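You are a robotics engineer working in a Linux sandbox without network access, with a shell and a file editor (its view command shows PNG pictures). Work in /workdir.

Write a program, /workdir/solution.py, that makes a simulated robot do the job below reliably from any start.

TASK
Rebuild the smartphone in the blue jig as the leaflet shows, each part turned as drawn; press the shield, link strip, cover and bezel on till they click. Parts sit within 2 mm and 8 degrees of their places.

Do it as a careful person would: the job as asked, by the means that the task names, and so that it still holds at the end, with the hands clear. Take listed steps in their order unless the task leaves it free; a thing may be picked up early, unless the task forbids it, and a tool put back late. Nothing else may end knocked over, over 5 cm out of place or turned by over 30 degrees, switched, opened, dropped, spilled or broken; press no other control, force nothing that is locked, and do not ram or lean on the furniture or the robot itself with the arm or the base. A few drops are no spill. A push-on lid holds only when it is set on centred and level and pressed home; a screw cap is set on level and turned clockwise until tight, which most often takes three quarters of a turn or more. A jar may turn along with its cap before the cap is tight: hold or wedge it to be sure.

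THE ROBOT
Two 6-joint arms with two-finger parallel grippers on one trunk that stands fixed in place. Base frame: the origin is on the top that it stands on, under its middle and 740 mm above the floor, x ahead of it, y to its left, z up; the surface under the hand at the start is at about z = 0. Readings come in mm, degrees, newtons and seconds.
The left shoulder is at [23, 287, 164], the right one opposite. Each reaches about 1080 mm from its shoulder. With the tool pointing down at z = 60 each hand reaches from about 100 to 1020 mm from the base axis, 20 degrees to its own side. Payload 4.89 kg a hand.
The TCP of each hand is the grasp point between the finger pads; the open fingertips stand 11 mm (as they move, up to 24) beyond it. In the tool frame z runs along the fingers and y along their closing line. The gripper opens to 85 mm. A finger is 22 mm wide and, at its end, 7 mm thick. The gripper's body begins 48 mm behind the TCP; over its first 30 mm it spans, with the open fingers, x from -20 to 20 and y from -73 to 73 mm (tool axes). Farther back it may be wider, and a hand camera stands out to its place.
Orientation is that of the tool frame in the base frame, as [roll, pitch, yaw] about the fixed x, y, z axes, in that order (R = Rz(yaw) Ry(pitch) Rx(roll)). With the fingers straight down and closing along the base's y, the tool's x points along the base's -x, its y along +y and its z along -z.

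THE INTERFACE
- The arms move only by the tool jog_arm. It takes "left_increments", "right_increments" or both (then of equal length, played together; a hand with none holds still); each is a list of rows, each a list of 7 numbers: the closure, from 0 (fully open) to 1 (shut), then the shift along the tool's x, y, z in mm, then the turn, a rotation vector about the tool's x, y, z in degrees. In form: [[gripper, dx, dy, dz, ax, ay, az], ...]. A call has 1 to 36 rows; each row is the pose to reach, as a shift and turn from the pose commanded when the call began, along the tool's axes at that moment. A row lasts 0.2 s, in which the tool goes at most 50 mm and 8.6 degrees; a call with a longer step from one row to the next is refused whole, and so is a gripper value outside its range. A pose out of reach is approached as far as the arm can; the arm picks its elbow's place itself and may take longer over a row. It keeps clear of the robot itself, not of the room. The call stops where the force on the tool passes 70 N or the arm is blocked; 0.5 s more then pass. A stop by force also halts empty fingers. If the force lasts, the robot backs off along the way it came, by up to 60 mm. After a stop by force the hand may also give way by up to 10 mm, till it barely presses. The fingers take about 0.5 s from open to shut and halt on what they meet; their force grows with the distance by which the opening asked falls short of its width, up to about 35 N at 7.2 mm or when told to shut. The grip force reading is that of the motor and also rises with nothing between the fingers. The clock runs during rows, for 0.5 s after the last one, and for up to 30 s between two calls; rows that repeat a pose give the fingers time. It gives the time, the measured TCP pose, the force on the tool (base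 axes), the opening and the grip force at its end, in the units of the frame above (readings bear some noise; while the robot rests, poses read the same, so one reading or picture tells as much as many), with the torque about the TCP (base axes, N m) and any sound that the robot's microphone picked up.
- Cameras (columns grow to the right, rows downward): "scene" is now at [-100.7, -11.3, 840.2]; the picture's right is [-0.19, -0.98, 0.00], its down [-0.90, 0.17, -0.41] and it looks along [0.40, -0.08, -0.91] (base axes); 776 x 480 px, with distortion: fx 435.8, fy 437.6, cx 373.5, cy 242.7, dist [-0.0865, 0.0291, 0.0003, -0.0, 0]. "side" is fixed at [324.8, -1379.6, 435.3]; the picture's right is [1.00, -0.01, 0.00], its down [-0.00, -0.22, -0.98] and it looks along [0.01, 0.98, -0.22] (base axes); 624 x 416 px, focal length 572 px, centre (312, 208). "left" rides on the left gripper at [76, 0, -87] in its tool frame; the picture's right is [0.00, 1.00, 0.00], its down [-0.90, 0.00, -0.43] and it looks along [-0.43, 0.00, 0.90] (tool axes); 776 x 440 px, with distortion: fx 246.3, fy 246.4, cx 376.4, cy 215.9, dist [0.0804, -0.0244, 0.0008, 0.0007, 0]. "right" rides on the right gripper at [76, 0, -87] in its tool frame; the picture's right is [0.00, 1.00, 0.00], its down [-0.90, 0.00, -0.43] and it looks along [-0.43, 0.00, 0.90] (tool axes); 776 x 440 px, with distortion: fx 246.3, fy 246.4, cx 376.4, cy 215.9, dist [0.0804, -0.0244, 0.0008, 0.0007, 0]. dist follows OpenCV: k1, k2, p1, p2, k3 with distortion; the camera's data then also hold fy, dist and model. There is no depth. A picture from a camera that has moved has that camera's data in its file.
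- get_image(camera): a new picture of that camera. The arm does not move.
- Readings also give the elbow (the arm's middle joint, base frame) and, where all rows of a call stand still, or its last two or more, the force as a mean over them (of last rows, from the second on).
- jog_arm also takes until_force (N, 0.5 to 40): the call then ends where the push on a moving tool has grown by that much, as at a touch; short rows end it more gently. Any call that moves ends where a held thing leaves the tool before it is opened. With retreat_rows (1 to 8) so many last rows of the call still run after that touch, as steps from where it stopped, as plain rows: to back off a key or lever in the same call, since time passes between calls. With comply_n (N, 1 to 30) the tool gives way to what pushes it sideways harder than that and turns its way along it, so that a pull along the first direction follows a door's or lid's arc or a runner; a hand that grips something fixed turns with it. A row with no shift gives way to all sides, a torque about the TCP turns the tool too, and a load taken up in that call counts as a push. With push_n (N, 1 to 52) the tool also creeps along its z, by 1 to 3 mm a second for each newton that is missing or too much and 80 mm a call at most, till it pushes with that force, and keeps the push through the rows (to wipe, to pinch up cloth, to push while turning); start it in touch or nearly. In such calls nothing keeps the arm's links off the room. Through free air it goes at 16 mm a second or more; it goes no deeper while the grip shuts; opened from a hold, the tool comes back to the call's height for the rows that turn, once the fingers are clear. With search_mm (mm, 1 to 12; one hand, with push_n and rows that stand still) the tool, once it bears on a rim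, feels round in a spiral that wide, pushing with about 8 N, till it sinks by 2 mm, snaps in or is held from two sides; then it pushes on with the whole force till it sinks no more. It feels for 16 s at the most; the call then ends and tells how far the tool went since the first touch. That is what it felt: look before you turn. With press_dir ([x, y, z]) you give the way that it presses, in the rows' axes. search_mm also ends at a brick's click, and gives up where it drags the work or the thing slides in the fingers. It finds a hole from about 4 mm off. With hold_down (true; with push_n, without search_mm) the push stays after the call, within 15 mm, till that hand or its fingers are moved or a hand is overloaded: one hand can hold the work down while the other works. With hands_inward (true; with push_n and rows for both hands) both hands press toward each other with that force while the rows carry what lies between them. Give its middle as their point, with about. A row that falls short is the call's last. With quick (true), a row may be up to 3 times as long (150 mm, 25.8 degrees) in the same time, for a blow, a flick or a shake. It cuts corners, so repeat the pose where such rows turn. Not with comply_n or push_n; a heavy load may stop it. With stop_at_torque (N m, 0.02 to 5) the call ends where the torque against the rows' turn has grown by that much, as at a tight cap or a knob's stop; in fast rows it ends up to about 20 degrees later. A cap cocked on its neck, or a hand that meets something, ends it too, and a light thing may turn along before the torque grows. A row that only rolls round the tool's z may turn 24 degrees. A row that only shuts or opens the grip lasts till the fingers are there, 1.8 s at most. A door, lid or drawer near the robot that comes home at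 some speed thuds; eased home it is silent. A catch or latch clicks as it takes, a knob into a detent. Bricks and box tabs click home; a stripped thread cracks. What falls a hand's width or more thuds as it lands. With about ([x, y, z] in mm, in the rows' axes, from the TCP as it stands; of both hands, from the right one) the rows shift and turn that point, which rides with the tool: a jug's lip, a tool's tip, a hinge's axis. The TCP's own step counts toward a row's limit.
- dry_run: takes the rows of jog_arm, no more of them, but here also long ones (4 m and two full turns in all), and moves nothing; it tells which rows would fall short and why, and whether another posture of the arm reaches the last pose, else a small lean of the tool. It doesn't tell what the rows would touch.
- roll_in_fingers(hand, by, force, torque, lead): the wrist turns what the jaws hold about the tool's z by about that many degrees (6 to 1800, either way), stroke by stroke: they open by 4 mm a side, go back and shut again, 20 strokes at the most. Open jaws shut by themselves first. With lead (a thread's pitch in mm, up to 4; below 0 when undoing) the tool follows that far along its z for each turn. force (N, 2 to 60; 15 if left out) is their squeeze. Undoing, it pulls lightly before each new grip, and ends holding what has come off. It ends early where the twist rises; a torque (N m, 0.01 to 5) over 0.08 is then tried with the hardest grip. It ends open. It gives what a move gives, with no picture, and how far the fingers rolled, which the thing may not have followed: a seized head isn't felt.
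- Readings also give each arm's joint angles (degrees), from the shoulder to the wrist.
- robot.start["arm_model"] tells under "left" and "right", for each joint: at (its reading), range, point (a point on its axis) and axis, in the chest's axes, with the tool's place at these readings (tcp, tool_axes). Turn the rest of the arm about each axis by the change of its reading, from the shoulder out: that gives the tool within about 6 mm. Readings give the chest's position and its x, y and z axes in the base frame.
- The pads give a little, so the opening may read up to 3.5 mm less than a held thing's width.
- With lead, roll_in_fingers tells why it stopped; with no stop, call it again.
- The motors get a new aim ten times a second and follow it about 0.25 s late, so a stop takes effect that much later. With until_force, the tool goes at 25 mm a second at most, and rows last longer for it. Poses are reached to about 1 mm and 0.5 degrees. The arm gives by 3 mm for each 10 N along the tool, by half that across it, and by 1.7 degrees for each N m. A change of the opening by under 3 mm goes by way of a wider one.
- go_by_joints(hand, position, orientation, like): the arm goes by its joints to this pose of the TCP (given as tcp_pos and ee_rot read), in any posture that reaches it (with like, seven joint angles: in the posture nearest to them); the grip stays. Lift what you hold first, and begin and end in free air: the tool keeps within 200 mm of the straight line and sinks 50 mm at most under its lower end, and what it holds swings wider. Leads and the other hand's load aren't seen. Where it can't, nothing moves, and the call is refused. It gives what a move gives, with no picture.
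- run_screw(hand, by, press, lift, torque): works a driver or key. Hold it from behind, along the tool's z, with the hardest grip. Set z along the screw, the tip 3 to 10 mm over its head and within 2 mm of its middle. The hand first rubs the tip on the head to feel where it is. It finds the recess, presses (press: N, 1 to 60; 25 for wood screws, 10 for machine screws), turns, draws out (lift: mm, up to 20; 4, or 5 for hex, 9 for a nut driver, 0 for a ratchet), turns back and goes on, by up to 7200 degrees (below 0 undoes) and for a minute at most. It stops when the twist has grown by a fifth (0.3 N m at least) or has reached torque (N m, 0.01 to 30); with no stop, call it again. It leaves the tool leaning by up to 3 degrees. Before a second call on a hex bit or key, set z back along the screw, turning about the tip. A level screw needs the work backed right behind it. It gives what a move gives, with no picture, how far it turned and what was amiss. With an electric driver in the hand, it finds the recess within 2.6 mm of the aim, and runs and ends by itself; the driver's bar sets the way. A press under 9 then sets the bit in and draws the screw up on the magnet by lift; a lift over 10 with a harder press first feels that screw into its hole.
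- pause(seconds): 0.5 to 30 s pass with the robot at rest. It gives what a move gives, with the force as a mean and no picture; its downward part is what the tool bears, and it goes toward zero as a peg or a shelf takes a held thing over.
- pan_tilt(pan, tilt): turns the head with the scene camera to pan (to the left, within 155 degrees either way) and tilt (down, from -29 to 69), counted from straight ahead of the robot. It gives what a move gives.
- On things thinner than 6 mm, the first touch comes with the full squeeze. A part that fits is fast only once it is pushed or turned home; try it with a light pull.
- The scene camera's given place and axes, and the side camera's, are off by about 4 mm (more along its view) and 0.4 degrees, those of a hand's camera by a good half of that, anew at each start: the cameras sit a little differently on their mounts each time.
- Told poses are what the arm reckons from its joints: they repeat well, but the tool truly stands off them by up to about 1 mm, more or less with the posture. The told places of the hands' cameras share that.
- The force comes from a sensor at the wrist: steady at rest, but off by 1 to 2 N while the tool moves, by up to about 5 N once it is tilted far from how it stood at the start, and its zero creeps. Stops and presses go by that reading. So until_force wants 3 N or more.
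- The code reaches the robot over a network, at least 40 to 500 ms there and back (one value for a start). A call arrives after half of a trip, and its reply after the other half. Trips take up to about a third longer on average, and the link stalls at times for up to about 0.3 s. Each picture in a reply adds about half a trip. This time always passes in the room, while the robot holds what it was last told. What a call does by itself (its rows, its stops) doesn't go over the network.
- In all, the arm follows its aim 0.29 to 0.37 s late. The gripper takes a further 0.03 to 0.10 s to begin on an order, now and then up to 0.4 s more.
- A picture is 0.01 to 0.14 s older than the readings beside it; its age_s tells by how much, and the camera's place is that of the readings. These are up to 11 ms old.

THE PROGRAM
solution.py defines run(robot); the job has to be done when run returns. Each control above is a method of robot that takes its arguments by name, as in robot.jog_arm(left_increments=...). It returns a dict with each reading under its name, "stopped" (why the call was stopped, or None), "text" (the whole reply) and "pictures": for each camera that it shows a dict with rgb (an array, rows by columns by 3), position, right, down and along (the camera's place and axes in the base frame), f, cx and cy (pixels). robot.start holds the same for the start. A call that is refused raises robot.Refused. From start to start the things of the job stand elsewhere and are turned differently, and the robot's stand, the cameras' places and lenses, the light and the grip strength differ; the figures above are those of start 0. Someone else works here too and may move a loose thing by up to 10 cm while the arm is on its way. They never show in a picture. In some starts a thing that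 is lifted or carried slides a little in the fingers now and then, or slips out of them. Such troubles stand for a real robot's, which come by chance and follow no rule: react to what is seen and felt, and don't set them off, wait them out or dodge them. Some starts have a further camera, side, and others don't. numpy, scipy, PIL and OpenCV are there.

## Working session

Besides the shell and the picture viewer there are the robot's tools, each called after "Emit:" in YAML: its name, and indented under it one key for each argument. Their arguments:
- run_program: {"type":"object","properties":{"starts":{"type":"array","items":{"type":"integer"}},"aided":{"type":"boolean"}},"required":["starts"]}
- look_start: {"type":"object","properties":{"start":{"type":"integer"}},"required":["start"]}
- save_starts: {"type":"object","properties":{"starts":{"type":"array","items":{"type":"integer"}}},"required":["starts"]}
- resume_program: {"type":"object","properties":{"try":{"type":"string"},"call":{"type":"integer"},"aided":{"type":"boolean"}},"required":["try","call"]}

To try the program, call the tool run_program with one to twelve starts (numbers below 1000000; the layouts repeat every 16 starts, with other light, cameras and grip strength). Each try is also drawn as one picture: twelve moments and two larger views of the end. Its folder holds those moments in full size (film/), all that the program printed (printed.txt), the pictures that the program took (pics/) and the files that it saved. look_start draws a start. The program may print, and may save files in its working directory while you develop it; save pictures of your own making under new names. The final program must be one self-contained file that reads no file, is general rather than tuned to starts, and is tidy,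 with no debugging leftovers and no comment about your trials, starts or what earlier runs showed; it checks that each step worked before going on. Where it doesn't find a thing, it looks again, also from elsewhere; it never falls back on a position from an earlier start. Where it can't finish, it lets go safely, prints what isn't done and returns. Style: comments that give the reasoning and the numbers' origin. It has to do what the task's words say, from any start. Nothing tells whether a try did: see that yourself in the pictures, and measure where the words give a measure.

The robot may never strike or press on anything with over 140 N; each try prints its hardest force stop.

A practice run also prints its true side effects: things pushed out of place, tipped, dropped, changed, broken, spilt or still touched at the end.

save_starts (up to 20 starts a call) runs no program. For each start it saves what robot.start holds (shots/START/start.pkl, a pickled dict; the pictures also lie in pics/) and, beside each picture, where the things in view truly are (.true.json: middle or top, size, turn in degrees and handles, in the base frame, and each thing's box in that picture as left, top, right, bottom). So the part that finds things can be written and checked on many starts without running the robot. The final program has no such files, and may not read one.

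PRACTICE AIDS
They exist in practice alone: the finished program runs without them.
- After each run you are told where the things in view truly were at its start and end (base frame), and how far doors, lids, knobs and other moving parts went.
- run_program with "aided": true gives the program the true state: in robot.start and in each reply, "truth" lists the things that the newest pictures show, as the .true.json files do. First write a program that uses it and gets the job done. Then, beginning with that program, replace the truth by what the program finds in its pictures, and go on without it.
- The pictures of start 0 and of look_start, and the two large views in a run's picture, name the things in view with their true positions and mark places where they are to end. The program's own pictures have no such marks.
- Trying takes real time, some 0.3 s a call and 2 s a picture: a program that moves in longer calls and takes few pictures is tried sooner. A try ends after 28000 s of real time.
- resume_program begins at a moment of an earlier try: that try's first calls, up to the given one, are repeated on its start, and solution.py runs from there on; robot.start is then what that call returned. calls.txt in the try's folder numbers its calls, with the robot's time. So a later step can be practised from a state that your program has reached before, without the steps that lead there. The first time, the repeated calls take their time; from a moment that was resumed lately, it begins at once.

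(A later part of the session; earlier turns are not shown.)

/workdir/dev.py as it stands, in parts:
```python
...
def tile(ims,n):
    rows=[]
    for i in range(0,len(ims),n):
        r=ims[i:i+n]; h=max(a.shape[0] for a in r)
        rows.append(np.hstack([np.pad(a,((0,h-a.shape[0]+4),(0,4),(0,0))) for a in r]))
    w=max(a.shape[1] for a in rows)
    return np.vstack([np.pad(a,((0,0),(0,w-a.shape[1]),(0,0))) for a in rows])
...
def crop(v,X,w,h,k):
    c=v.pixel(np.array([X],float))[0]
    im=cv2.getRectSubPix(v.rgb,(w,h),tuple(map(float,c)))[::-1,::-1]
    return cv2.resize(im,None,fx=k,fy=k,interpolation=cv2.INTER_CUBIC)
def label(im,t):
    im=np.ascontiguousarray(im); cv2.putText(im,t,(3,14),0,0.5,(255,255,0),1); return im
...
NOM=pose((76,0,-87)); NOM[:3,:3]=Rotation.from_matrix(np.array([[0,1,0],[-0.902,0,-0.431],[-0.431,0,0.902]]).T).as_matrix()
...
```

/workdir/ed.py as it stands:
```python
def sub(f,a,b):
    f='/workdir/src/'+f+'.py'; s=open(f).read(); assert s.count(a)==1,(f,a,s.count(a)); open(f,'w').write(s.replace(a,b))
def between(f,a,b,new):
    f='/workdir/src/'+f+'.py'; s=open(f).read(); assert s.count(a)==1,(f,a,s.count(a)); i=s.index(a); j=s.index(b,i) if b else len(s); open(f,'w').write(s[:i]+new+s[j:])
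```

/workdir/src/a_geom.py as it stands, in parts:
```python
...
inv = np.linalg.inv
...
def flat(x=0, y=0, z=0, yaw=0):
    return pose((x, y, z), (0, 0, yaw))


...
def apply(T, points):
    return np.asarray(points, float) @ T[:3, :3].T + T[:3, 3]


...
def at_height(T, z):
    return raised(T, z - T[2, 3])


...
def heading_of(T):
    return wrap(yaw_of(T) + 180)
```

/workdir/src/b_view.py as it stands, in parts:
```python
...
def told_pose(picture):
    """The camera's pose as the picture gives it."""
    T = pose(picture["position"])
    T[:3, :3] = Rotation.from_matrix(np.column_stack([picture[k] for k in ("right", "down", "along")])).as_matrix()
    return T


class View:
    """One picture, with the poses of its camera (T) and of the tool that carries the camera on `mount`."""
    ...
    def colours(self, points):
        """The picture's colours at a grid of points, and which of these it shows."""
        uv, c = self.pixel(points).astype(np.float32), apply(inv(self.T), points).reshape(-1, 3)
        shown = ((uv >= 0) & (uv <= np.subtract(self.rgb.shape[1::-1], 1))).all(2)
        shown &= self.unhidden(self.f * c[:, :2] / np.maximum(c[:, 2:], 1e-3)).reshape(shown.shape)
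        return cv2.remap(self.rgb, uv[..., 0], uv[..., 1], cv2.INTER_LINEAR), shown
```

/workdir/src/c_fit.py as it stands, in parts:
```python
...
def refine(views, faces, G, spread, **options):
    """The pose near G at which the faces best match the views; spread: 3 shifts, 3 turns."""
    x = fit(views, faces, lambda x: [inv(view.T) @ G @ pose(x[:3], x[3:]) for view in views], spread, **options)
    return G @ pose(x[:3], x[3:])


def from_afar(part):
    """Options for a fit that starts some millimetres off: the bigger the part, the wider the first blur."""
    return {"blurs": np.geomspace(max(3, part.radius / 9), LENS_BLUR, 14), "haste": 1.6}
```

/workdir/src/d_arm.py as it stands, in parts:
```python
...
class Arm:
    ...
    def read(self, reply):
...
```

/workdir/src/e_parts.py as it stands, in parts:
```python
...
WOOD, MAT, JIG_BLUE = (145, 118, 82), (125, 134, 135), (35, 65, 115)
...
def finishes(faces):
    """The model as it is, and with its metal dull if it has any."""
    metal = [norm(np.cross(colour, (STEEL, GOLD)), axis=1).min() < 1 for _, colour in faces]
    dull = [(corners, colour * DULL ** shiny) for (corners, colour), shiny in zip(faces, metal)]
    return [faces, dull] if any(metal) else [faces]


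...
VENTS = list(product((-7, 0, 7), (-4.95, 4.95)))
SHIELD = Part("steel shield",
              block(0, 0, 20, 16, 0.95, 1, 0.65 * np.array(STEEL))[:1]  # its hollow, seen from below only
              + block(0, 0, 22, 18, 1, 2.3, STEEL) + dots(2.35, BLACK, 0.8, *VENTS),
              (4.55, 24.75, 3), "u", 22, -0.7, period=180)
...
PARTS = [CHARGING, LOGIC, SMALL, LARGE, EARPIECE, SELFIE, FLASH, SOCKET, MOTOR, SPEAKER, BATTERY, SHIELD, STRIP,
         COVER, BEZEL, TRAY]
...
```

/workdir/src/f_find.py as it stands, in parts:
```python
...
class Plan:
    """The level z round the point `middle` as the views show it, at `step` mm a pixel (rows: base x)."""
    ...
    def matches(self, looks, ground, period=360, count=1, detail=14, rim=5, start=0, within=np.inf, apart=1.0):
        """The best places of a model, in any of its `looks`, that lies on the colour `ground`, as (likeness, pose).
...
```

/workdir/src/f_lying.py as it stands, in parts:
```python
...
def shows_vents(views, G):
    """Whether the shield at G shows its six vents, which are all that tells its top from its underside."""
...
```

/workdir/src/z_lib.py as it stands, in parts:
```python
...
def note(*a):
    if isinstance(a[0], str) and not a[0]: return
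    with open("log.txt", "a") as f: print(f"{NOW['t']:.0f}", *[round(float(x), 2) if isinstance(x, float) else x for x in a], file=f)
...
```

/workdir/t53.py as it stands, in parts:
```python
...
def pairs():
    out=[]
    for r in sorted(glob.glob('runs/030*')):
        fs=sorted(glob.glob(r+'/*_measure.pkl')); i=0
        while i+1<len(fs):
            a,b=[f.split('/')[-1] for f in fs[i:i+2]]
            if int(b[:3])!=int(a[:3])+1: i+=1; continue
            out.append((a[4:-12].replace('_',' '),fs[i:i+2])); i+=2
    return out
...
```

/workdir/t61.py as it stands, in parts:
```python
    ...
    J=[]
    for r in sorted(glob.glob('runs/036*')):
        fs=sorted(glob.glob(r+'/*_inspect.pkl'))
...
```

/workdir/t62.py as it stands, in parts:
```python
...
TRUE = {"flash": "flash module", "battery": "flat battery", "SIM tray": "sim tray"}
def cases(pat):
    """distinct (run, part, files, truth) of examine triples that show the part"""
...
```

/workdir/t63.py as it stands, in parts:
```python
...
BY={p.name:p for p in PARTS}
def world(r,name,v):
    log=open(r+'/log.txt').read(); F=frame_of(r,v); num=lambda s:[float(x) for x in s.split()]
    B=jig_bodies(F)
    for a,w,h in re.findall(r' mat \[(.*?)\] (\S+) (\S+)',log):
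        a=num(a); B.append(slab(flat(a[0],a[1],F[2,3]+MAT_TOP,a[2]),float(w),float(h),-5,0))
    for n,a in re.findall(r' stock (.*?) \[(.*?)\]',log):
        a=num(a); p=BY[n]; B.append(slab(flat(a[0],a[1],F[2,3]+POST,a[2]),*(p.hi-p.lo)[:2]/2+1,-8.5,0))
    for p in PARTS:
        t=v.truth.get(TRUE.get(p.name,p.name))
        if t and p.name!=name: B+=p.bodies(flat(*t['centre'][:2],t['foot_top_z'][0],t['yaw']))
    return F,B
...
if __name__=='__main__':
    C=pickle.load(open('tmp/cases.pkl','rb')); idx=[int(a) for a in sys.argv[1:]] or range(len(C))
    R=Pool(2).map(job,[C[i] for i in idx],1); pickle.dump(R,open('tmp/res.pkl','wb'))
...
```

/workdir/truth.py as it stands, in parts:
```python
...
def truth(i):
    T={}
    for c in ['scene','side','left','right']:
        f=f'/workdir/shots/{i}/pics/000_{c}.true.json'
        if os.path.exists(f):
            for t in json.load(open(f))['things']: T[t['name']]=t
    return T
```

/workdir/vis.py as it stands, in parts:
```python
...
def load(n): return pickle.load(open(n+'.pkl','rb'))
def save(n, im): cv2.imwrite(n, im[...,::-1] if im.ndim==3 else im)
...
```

View /workdir/runs/039_start411/film.png

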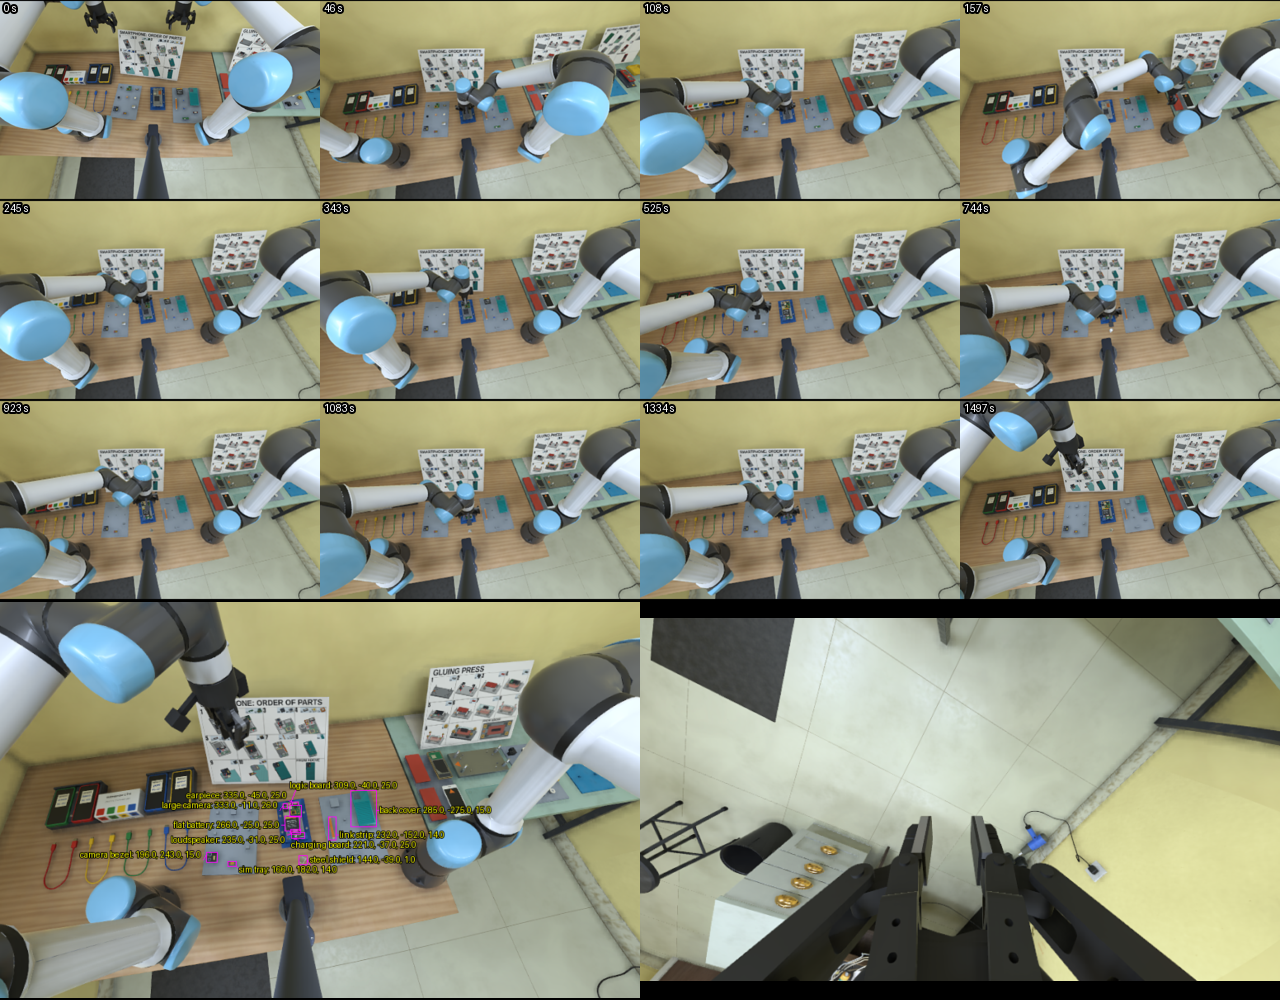

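```bash
cd /workdir && export OMP_NUM_THREADS=1 OPENBLAS_NUM_THREADS=1 && python3 - <<'P'
import json,glob,numpy as np
T={int(l.split()[0]):l.split()[1] for l in open('runs/039_start411/calls.txt')}
fs=sorted(glob.glob('runs/039_start411/pics/*.json'))
print(open(fs[100]).read()[:400])
out=[]
for f in fs:
    n=int(f.split('/')[-1].split('_')[0])
    if n in T and 500<float(T[n])<1000:
        d=json.load(open(f)); a=np.array(d['along']); r=np.array(d['right'])
        out.append(f"{n}{f.split('_')[-1][0]} {float(T[n]):.0f}s {np.round(d['position']).astype(int).tolist()} h{np.degrees(np.arctan2(r[0],-r[1])):.0f}")
print(' | '.join(out))
P
```

```text
{"position": [167.6, -196.4, 125.3], "right": [0.9994, 0.0353, -0.0009], "down": [0.0322, -0.9012, 0.4322], "along": [0.0143, -0.432, -0.9018], "f": 246.3, "cx": 376.4, "cy": 215.9, "fy": 246.4, "dist": [0.0804, -0.0244, 0.0008, 0.0007, 0], "model": "radial", "age_s": 0.055}
368l 503s [235, -120, 152] h-180 | 372l 507s [150, -151, 304] h-180 | 376l 513s [156, -272, 160] h179 | 378l 515s [171, -196, 152] h90 | 383l 520s [168, -196, 125] h92 | 385l 523s [233, 44, 144] h90 | 393l 528s [235, 60, 152] h180 | 395l 530s [235, -120, 151] h180 | 399l 541s [150, -106, 305] h180 | 402l 549s [301, -180, 168] h179 | 405l 550s [246, -181, 153] h180 | 409l 556s [246, -185, 123] h-177 | 411l 559s [188, -25, 140] h-180 | 420l 568s [235, 60, 152] h-180 | 422l 570s [235, -120, 152] h-180 | 426l 574s [150, 50, 305] h-180 | 430l 583s [198, 132, 160] h173 | 435l 587s [198, 75, 160] h180 | 437l 588s [198, 184, 160] h180 | 439l 603s [198, 129, 160] h180 | 445l 615s [195, 4, 64] h-97 | 451l 624s [199, 7, 136] h-142 | 458l 628s [150, 50, 304] h-180 | 465l 642s [150, -76, 159] h180 | 467l 642s [149, 33, 160] h180 | 469l 644s [149, -22, 160] h180 | 475l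 663s [138, -85, 160] h180 | 478l 665s [138, 24, 160] h180 | 480l 667s [138, -30, 160] h180 | 485l 688s [92, 79, 53] h125 | 488l 701s [203, 6, 136] h-146 | 496l 716s [150, 50, 305] h-180 | 503l 729s [130, -93, 160] h-180 | 505l 730s [129, 17, 160] h-180 | 507l 732s [129, -38, 160] h-180 | 513l 744s [202, -92, 160] h-180 | 515l 744s [202, 18, 160] h-180 | 517l 746s [202, -37, 160] h-180 | 524l 761s [138, -86, 160] h-180 | 526l 761s [138, 24, 160] h-180 | 528l 767s [138, -31, 160] h-180 | 536l 795s [213, -143, 54] h-56 | 547l 813s [150, 50, 305] h-180 | 554l 834s [129, -93, 160] h-180 | 556l 834s [129, 17, 160] h-180 | 558l 838s [129, -38, 160] h-180 | 565l 855s [206, -87, 160] h-180 | 567l 865s [206, 22, 160] h-180 | 569l 868s [207, -32, 160] h-180 | 575l 871s [285, 32, 160] h-0 | 577l 873s [284, -77, 160] h-0 | 579l 875s [284, -22, 160] h-0 | 594r 912s [130, -92, 160] h180 | 596r 915s [130, 18, 160] h180 | 598r 918s [130, -38, 160] h180 | 604r 923s [40, -107, 54] h-146 | 619l 942s [150, 50, 305] h-180 | 626l 957s [127, -95, 160] h-180 | 629l 959s [127, 16, 159] h-180 | 631l 960s [127, -39, 160] h-180 | 636l 980s [228, -130, 54] h-46 | 643l 990s [197, 13, 136] h-136 | 650l 998s [150, 50, 304] h-180
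```

```bash
cd /workdir && export OMP_NUM_THREADS=1 OPENBLAS_NUM_THREADS=1 && cat > t70.py <<'P'
from dev import *
import json
def pic(r,n):
    f=glob.glob(f'runs/{r}/pics/{n:03d}_*.json')[0]; d=json.load(open(f)); d['rgb']=load(f[:-5]+'.png')[...,:3]
    T=told_pose(d); return View(d,T@inv(NOM),NOM)
if __name__=='__main__':
    r='039_start411'
    ims=[crop(pic(r,n),(212,129,15),70,70,3) for n in (430,435,437,439)]
    ims+=[crop(pic(r,n),(150,-25,2),140,140,1.5) for n in (465,467,469)]+[crop(pic(r,n),(140,-35,2),140,140,1.5) for n in (507,528,558,598,631)]
    a=tile(ims,6); b=tile([cv2.resize(pic(r,n).rgb[::-1,::-1],None,fx=0.55,fy=0.55,interpolation=cv2.INTER_AREA) for n in (445,451,485,488,536,643)],3)
    save('/tmp/a.png',tile([a,b],1))
P
python3 t70.py
```

```text
Traceback (most recent call last):
  File "/workdir/t70.py", line 8, in <module>
    ims=[crop(pic(r,n),(212,129,15),70,70,3) for n in (430,435,437,439)]
              ~~~^^^^^
  File "/workdir/t70.py", line 4, in pic
    f=glob.glob(f'runs/{r}/pics/{n:03d}_*.json')[0]; d=json.load(open(f)); d['rgb']=load(f[:-5]+'.png')[...,:3]
                                                                                    ~~~~^^^^^^^^^^^^^^^
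  File "/workdir/vis.py", line 28, in load
    def load(n): return pickle.load(open(n+'.pkl','rb'))
                                    ~~~~^^^^^^^^^^^^^^^
FileNotFoundError: [Errno 2] No such file or directory: 'runs/039_start411/pics/430_left.png.pkl'
```

View /tmp/a.png

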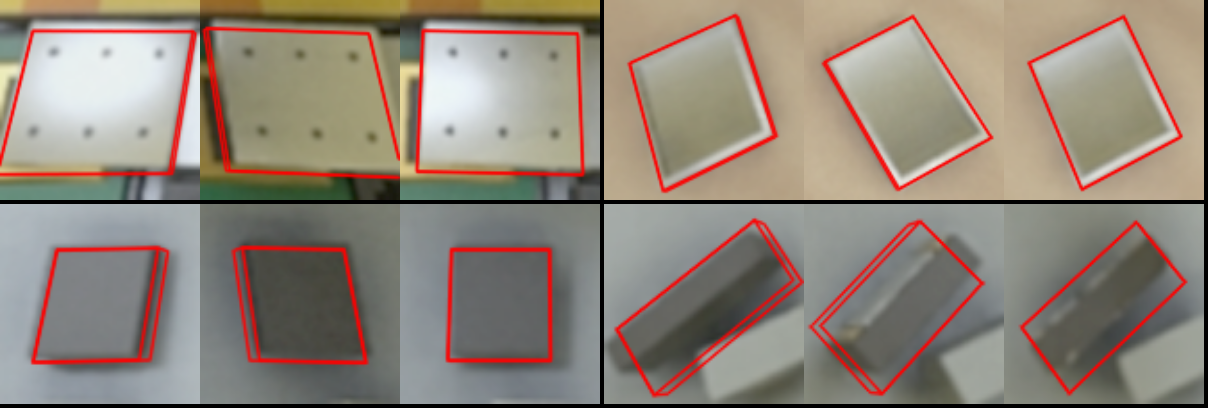

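```bash
cd /workdir && export OMP_NUM_THREADS=1 OPENBLAS_NUM_THREADS=1 && sed -i "s/load(f\[:-5\]+'.png')\[...,:3\]/np.ascontiguousarray(cv2.imread(f[:-5]+'.png')[...,::-1])/" t70.py && python3 t70.py
```

```text
(no output)
```

View /tmp/a.png

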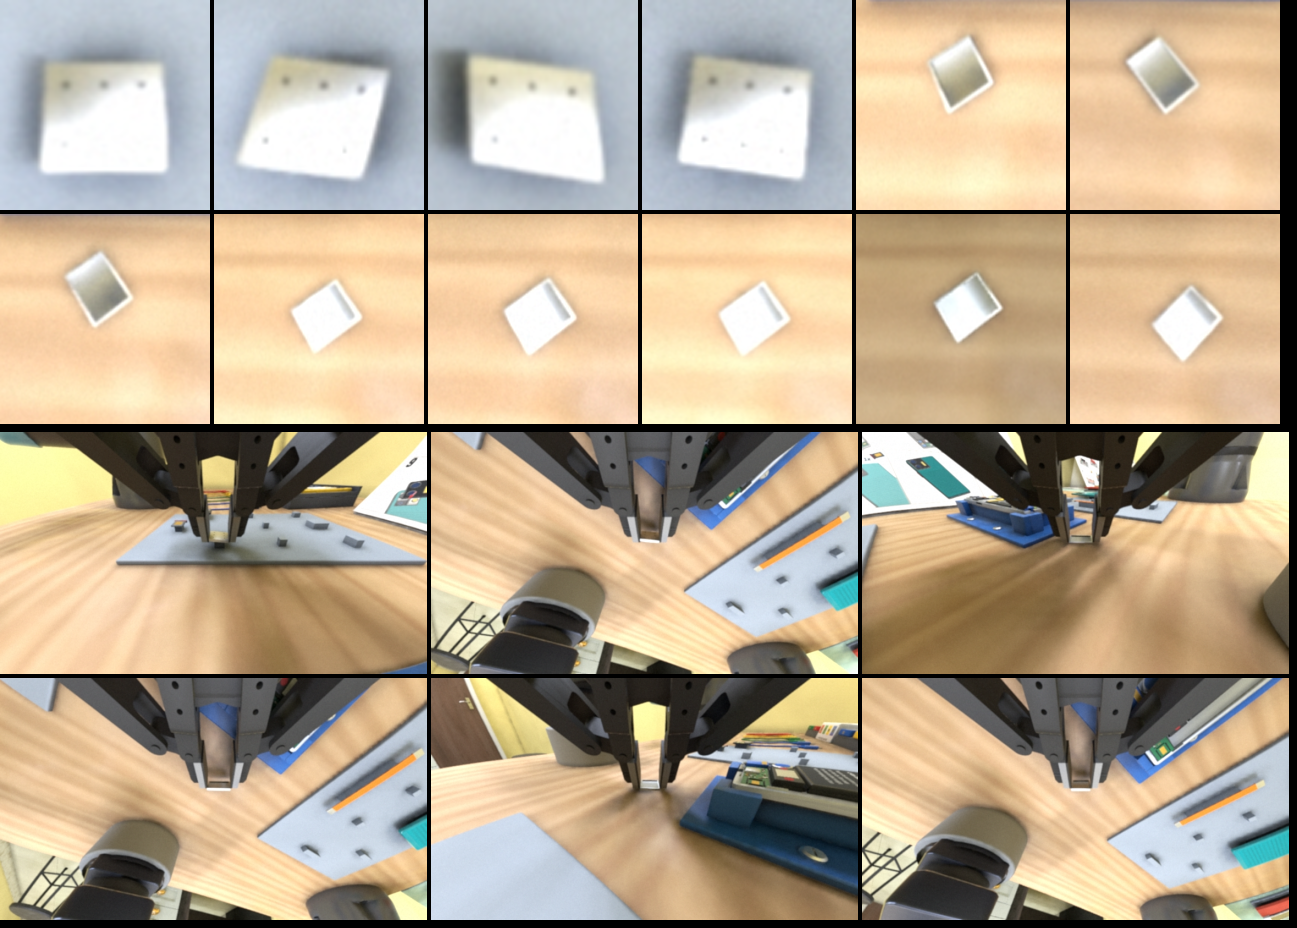

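```bash
cd /workdir && export OMP_NUM_THREADS=1 OPENBLAS_NUM_THREADS=1 && cat > t71.py <<'P'
from t70 import *
r='039_start411'
T={int(l.split()[0]):l.split()[1:] for l in open(f'runs/{r}/calls.txt')}
print([(n,T[n][0],T[n][2][:4]) for n in range(533,548)])
ims=[]; N=sorted(int(f.split('/')[-1][:3]) for f in glob.glob(f'runs/{r}/pics/*.json'))
for n in N:
    if n>640:
        v=pic(r,n); z=v.T[2,3]
        if z<145: print(n,v.T[:3,3].round(),round(heading_of(v.tool)),end=' | ')
        if z>290: ims.append(label(cv2.resize(Plan([v],(150,-30),2,(90,90),0.6).rgb.astype(np.uint8)[::-1,::-1],(150,150)),str(n)))
save('/tmp/a.png',tile(ims,8))
s=pickle.load(open(sorted(glob.glob('shots/*/start.pkl'))[0],'rb')); print(); print(s['arm_model']['left'])
v=pic(r,430); G=flat(212,129,13.3,-97)
plan=Plan([v],G[:2,3],G[2,3]+2.3,[2*SHIELD.radius+40]*2,0.7)
for p in PARTS:
    if 0.5<p.radius/SHIELD.radius<2: s,H=plan.matches([p.faces],np.median(plan.rgb,(0,1)),p.period,detail=20,rim=3)[0]; print(p.name,round(s,2),H[:2,3].round(),end='; ')
P
python3 t71.py
```

```text
[(533, '780.7', 'dry_'), (534, '785.8', 'jog_'), (535, '793.6', 'jog_'), (536, '795.3', 'jog_'), (537, '803.2', 'jog_'), (538, '804.9', 'jog_'), (539, '805.7', 'go_b'), (540, '808.6', 'jog_'), (541, '808.7', 'dry_'), (542, '808.7', 'dry_'), (543, '808.8', 'dry_'), (544, '808.9', 'dry_'), (545, '810.7', 'jog_'), (546, '810.8', 'get_'), (547, '812.7', 'jog_')]
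643 [197.  13. 136.] 45 | 688 [53. 47. 54.] -45 | 692 [211. -30. 139.] 0 | 748 [ 138. -156.   54.] 89 | 753 [196.  14. 136.] 44 | 863 [237.  59.  54.] -132 | 867 [124.  -7. 141.] 137 | 911 [  66. -122.   53.] 48 | 914 [193.  17. 135.] 48 | 968 [  59. -132.   53.] 48 | 971 [192.  17. 136.] 48 | 
{'at': [15.44, 6.12, 0.0, 88.52, 94.66, 89.98, 15.48], 'range': [[-170.0, 170.0], [-95.0, 112.0], [0.0, 0.0], [2.0, 164.0], [-66.0, 273.0], [-170.0, 170.0], [-175.0, 175.0]], 'point': [[60.0, 420.0, 0.0], [23.3, 287.0, 0.0], [23.3, 287.0, 0.0], [101.8, 401.2, 422.6], [478.4, 297.2, 390.9], [444.6, 174.8, 390.9], [541.1, 148.1, 291.0]], 'axis': [[0.0, 0.0, -1.0], [0.2662, 0.9639, 0.0], [0.0, 0.0, 0.0], [0.2662, 0.9639, 0.0], [-0.2662, -0.9639, 0.0], [0.9639, -0.2662, 0.0004], [-0.0003, 0.0004, 1.0]], 'slides': [False, False, False, False, False, False, False], 'tcp': [541.1, 148.1, 148.9], 'tool_axes': [[-1.0, -0.0008, -0.0003], [-0.0008, 1.0, -0.0004], [0.0003, -0.0004, -1.0]]}
charging board 0.44 [219. 131.]; logic board 0.33 [222. 136.]; small camera 0.45 [195. 130.]; large camera 0.46 [221. 128.]; earpiece 0.39 [221.  95.]; selfie camera 0.39 [220.  95.]; flash 0.44 [239.  95.]; headphone socket 0.52 [222. 130.]; vibration motor 0.42 [210. 144.]; loudspeaker 0.41 [209. 127.]; steel shield 0.54 [210. 129.]; camera bezel 0.39 [225. 139.]; SIM tray 0.55 [221.  95.]; 
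```

View /tmp/a.png

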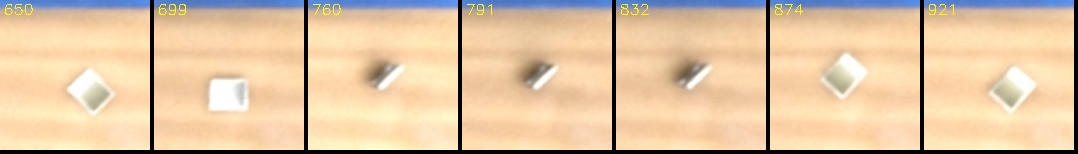

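```bash
cd /workdir && export OMP_NUM_THREADS=1 OPENBLAS_NUM_THREADS=1 && rm -rf old/src7 && cp -r src old/src7 && python3 - <<'P'
from ed import *
between('f_lying','def shows_vents(','class Search:','''def shows_vents(views, G):
    """Whether the shield at G shows its vents, which are all that tells its top from its underside.
    Glare may drown half of them; the others are a third darker than the steel 2 away all round."""
    around = np.array(list(product(np.linspace(-2, 2, 9), repeat=2)))
    points = apply(G, np.dstack([np.array(VENTS)[:, None] + around, np.full((len(VENTS), len(around)), SHIELD.hi[2])]))
    greys = np.vstack([view.colours(points)[0].mean(2) for view in views]) + 1
    depths = 1 - greys.min(1) / greys[:, np.abs(around).max(1) == 2].min(1)
    note(" vents", np.quantile(depths, 0.75))
    return np.quantile(depths, 0.75) > 0.1


''')
P
cat > t72.py <<'P'
from t63 import *
from t70 import pic
dev.note=lambda *a:print(*a,end=' ')
C=pickle.load(open('tmp/cases.pkl','rb'))
L=[([lv(f) for f in g],flat(*t['centre'][:2],t['foot_top_z'][0],t['yaw']),t['tilt']) for r,name,g,t in C if name=='steel shield' and (t['tilt']<30 or t['tilt']>150)]
r='039_start411'
L+=[([pic(r,n) for n in (435,437,439)],flat(212,129,13,-97),'glare up')]
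for ns,xy in (((465,467,469),(157,-25)),((503,505,507),(138,-38)),((594,596,598),(138,-38))):
    V=[pic(r,n) for n in ns]; s,H=Plan(V[-1:],xy,2.3,(70,70),0.7).matches(finishes(SHIELD.faces),WOOD,180,detail=20,rim=3)[0]; L.append((V,at_height(H,0),f'down {s:.2f}'))
for V,G,k in L:
    G=refine(V,SHIELD.faces,G,[3,3,1,0,0,10],**from_afar(SHIELD)); print(k,end=''); shows_vents(V,G); shows_vents(V,G@flat(0.7,0.7,1)); shows_vents(V,G@flat(2,-1,0)); print()
# spot scores with both grounds, on all logged measure views
S={}
for d in sorted(glob.glob('runs/036*'))+sorted(glob.glob('runs/038*')):
    seen=set()
    for f in sorted(glob.glob(d+'/*_measure.pkl')):
        name=f.split('/')[-1][4:-12].replace('_',' ')
        if name in seen: continue
        seen.add(name); v=lv(f); p=BY[name]; t=v.truth.get(TRUE.get(name,name))
        if not t: continue
        plan=Plan([v],t['centre'][:2],13.3+p.hi[2],[2*p.radius+40]*2,0.7)
        S.setdefault(name,[]).append([plan.matches(l,g,p.period,detail=20,rim=3)[0][0] for l,g in (([p.faces],np.median(plan.rgb,(0,1))),([p.faces],MAT),(finishes(p.faces),MAT))])
for k,s in S.items(): print(k,np.min(s,0),np.mean(s,0))
v=pic(r,430); plan=Plan([v],(212,129),15.6,[68]*2,0.7); print([(p.name,round(float(plan.matches(finishes(p.faces),MAT,p.period,detail=20,rim=3,within=20)[0][0]),2)) for p in PARTS if 0.5<p.radius/SHIELD.radius<2])
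P
python3 t72.py
```

```text
0 vents 0.4269114126097366  vents 0.3959026720562759  vents 0.019230769230769162 
2 vents 0.541549320986181  vents 0.5092552264808362  vents 0.0 
180 vents 0.0  vents 0.0027675276752767153  vents 0.0 
0 vents 0.4674732153605393  vents 0.40049457282913165  vents 0.042664670658682596 
2 vents 0.5191664558918585  vents 0.526635393908238  vents 0.0 
180 vents 0.0030241935483871774  vents 0.0  vents 0.0 
180 vents 0.0  vents 0.0  vents 0.0 
glare up vents 0.17451086956521739  vents 0.17407636455255499  vents 0.0 
down 0.52 vents 0.0  vents 0.0  vents 0.0 
down 0.79 vents 0.0013110493541248769  vents 0.0  vents 0.0 
down 0.83 vents 0.0  vents 0.0  vents 0.0 
charging board [0.64 0.69 0.69] [0.73 0.75 0.75]
logic board [0.72 0.78 0.78] [0.8  0.83 0.83]
small camera [0.79 0.79 0.79] [0.86 0.86 0.86]
large camera [0.84 0.84 0.84] [0.87 0.89 0.89]
earpiece [0.84 0.89 0.89] [0.9  0.91 0.91]
selfie camera [0.79 0.9  0.9 ] [0.9  0.93 0.93]
flash [0.83 0.93 0.93] [0.92 0.95 0.95]
headphone socket [0.87 0.9  0.9 ] [0.9  0.92 0.92]
vibration motor [0.87 0.9  0.9 ] [0.9  0.92 0.92]
loudspeaker [0.85 0.86 0.86] [0.91 0.92 0.92]
battery [0.75 0.8  0.8 ] [0.8  0.83 0.83]
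steel shield [0.64 0.64 0.64] [0.71 0.71 0.71]
link strip [0.89 0.89 0.89] [0.91 0.92 0.92]
back cover [0.78 0.72 0.72] [0.82 0.75 0.75]
camera bezel [0.85 0.86 0.86] [0.87 0.88 0.88]
SIM tray [0.8  0.89 0.89] [0.9  0.91 0.91]
[('charging board', 0.48), ('logic board', 0.32), ('small camera', 0.44), ('large camera', 0.41), ('earpiece', 0.54), ('selfie camera', 0.39), ('flash', 0.45), ('headphone socket', 0.42), ('vibration motor', 0.2), ('loudspeaker', 0.61), ('steel shield', 0.76), ('camera bezel', 0.39), ('SIM tray', 0.36)]
```

```bash
cd /workdir; ls; wc -l src/*.py solution.py; diff <(cat old/src7/*.py) <(cat src/*.py) | head -150
```

```text
dev.py
drops.py
ed.py
fin.sh
fit.py
lg.sh
lib0.py
mk.sh
old
pics
runs
shots
solution.py
src
start0
t1.py
t10.py
t11.py
t12.py
t13.py
t14.py
t15.py
t16.py
t17.py
t18.py
t19.py
t2.py
t20.py
t21.py
t22.py
t23.py
t24.py
t25.py
t26.py
t27.py
t28.py
t29.py
t3.py
t30.py
t31.py
t32.py
t33.py
t34.py
t35.py
t36.py
t37.py
t38.py
t4.py
t40.py
t41.py
t42.py
t43.py
t44.py
t45.py
t46.py
t47.py
t48.py
t49.py
t5.py
t50.py
t51.py
t52.py
t53.py
t54.py
t6.py
t60.py
t61.py
t62.py
t63.py
t64.py
t65.py
t66.py
t67.py
t68.py
t7.py
t70.py
t71.py
t72.py
t8.py
t9.py
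tmp
truth.py
vis.py
    79 src/a_geom.py
    66 src/b_view.py
   144 src/c_fit.py
   209 src/d_arm.py
   152 src/e_parts.py
   132 src/f_find.py
   109 src/f_grip.py
   109 src/f_lying.py
   405 src/g_work.py
   231 src/h_job.py
    28 src/z_dev.py
    16 src/z_dry.py
    66 src/z_lib.py
  1598 solution.py
  3344 total
916,917c916,918
<     """Whether the shield at G shows its six vents, which are all that tells its top from its underside."""
<     around = np.array(list(product(np.linspace(-1.5, 1.5, 7), repeat=2)))
---
>     """Whether the shield at G shows its vents, which are all that tells its top from its underside.
>     Glare may drown half of them; the others are a third darker than the steel 2 away all round."""
>     around = np.array(list(product(np.linspace(-2, 2, 9), repeat=2)))
920,921c921,923
<     note(" vents", np.median(greys.min(1) / np.median(greys, 1)))
<     return np.median(greys.min(1) / np.median(greys, 1)) < 0.75  # a vent is about half as bright as the steel
---
>     depths = 1 - greys.min(1) / greys[:, np.abs(around).max(1) == 2].min(1)
>     note(" vents", np.quantile(depths, 0.75))
>     return np.quantile(depths, 0.75) > 0.1
```

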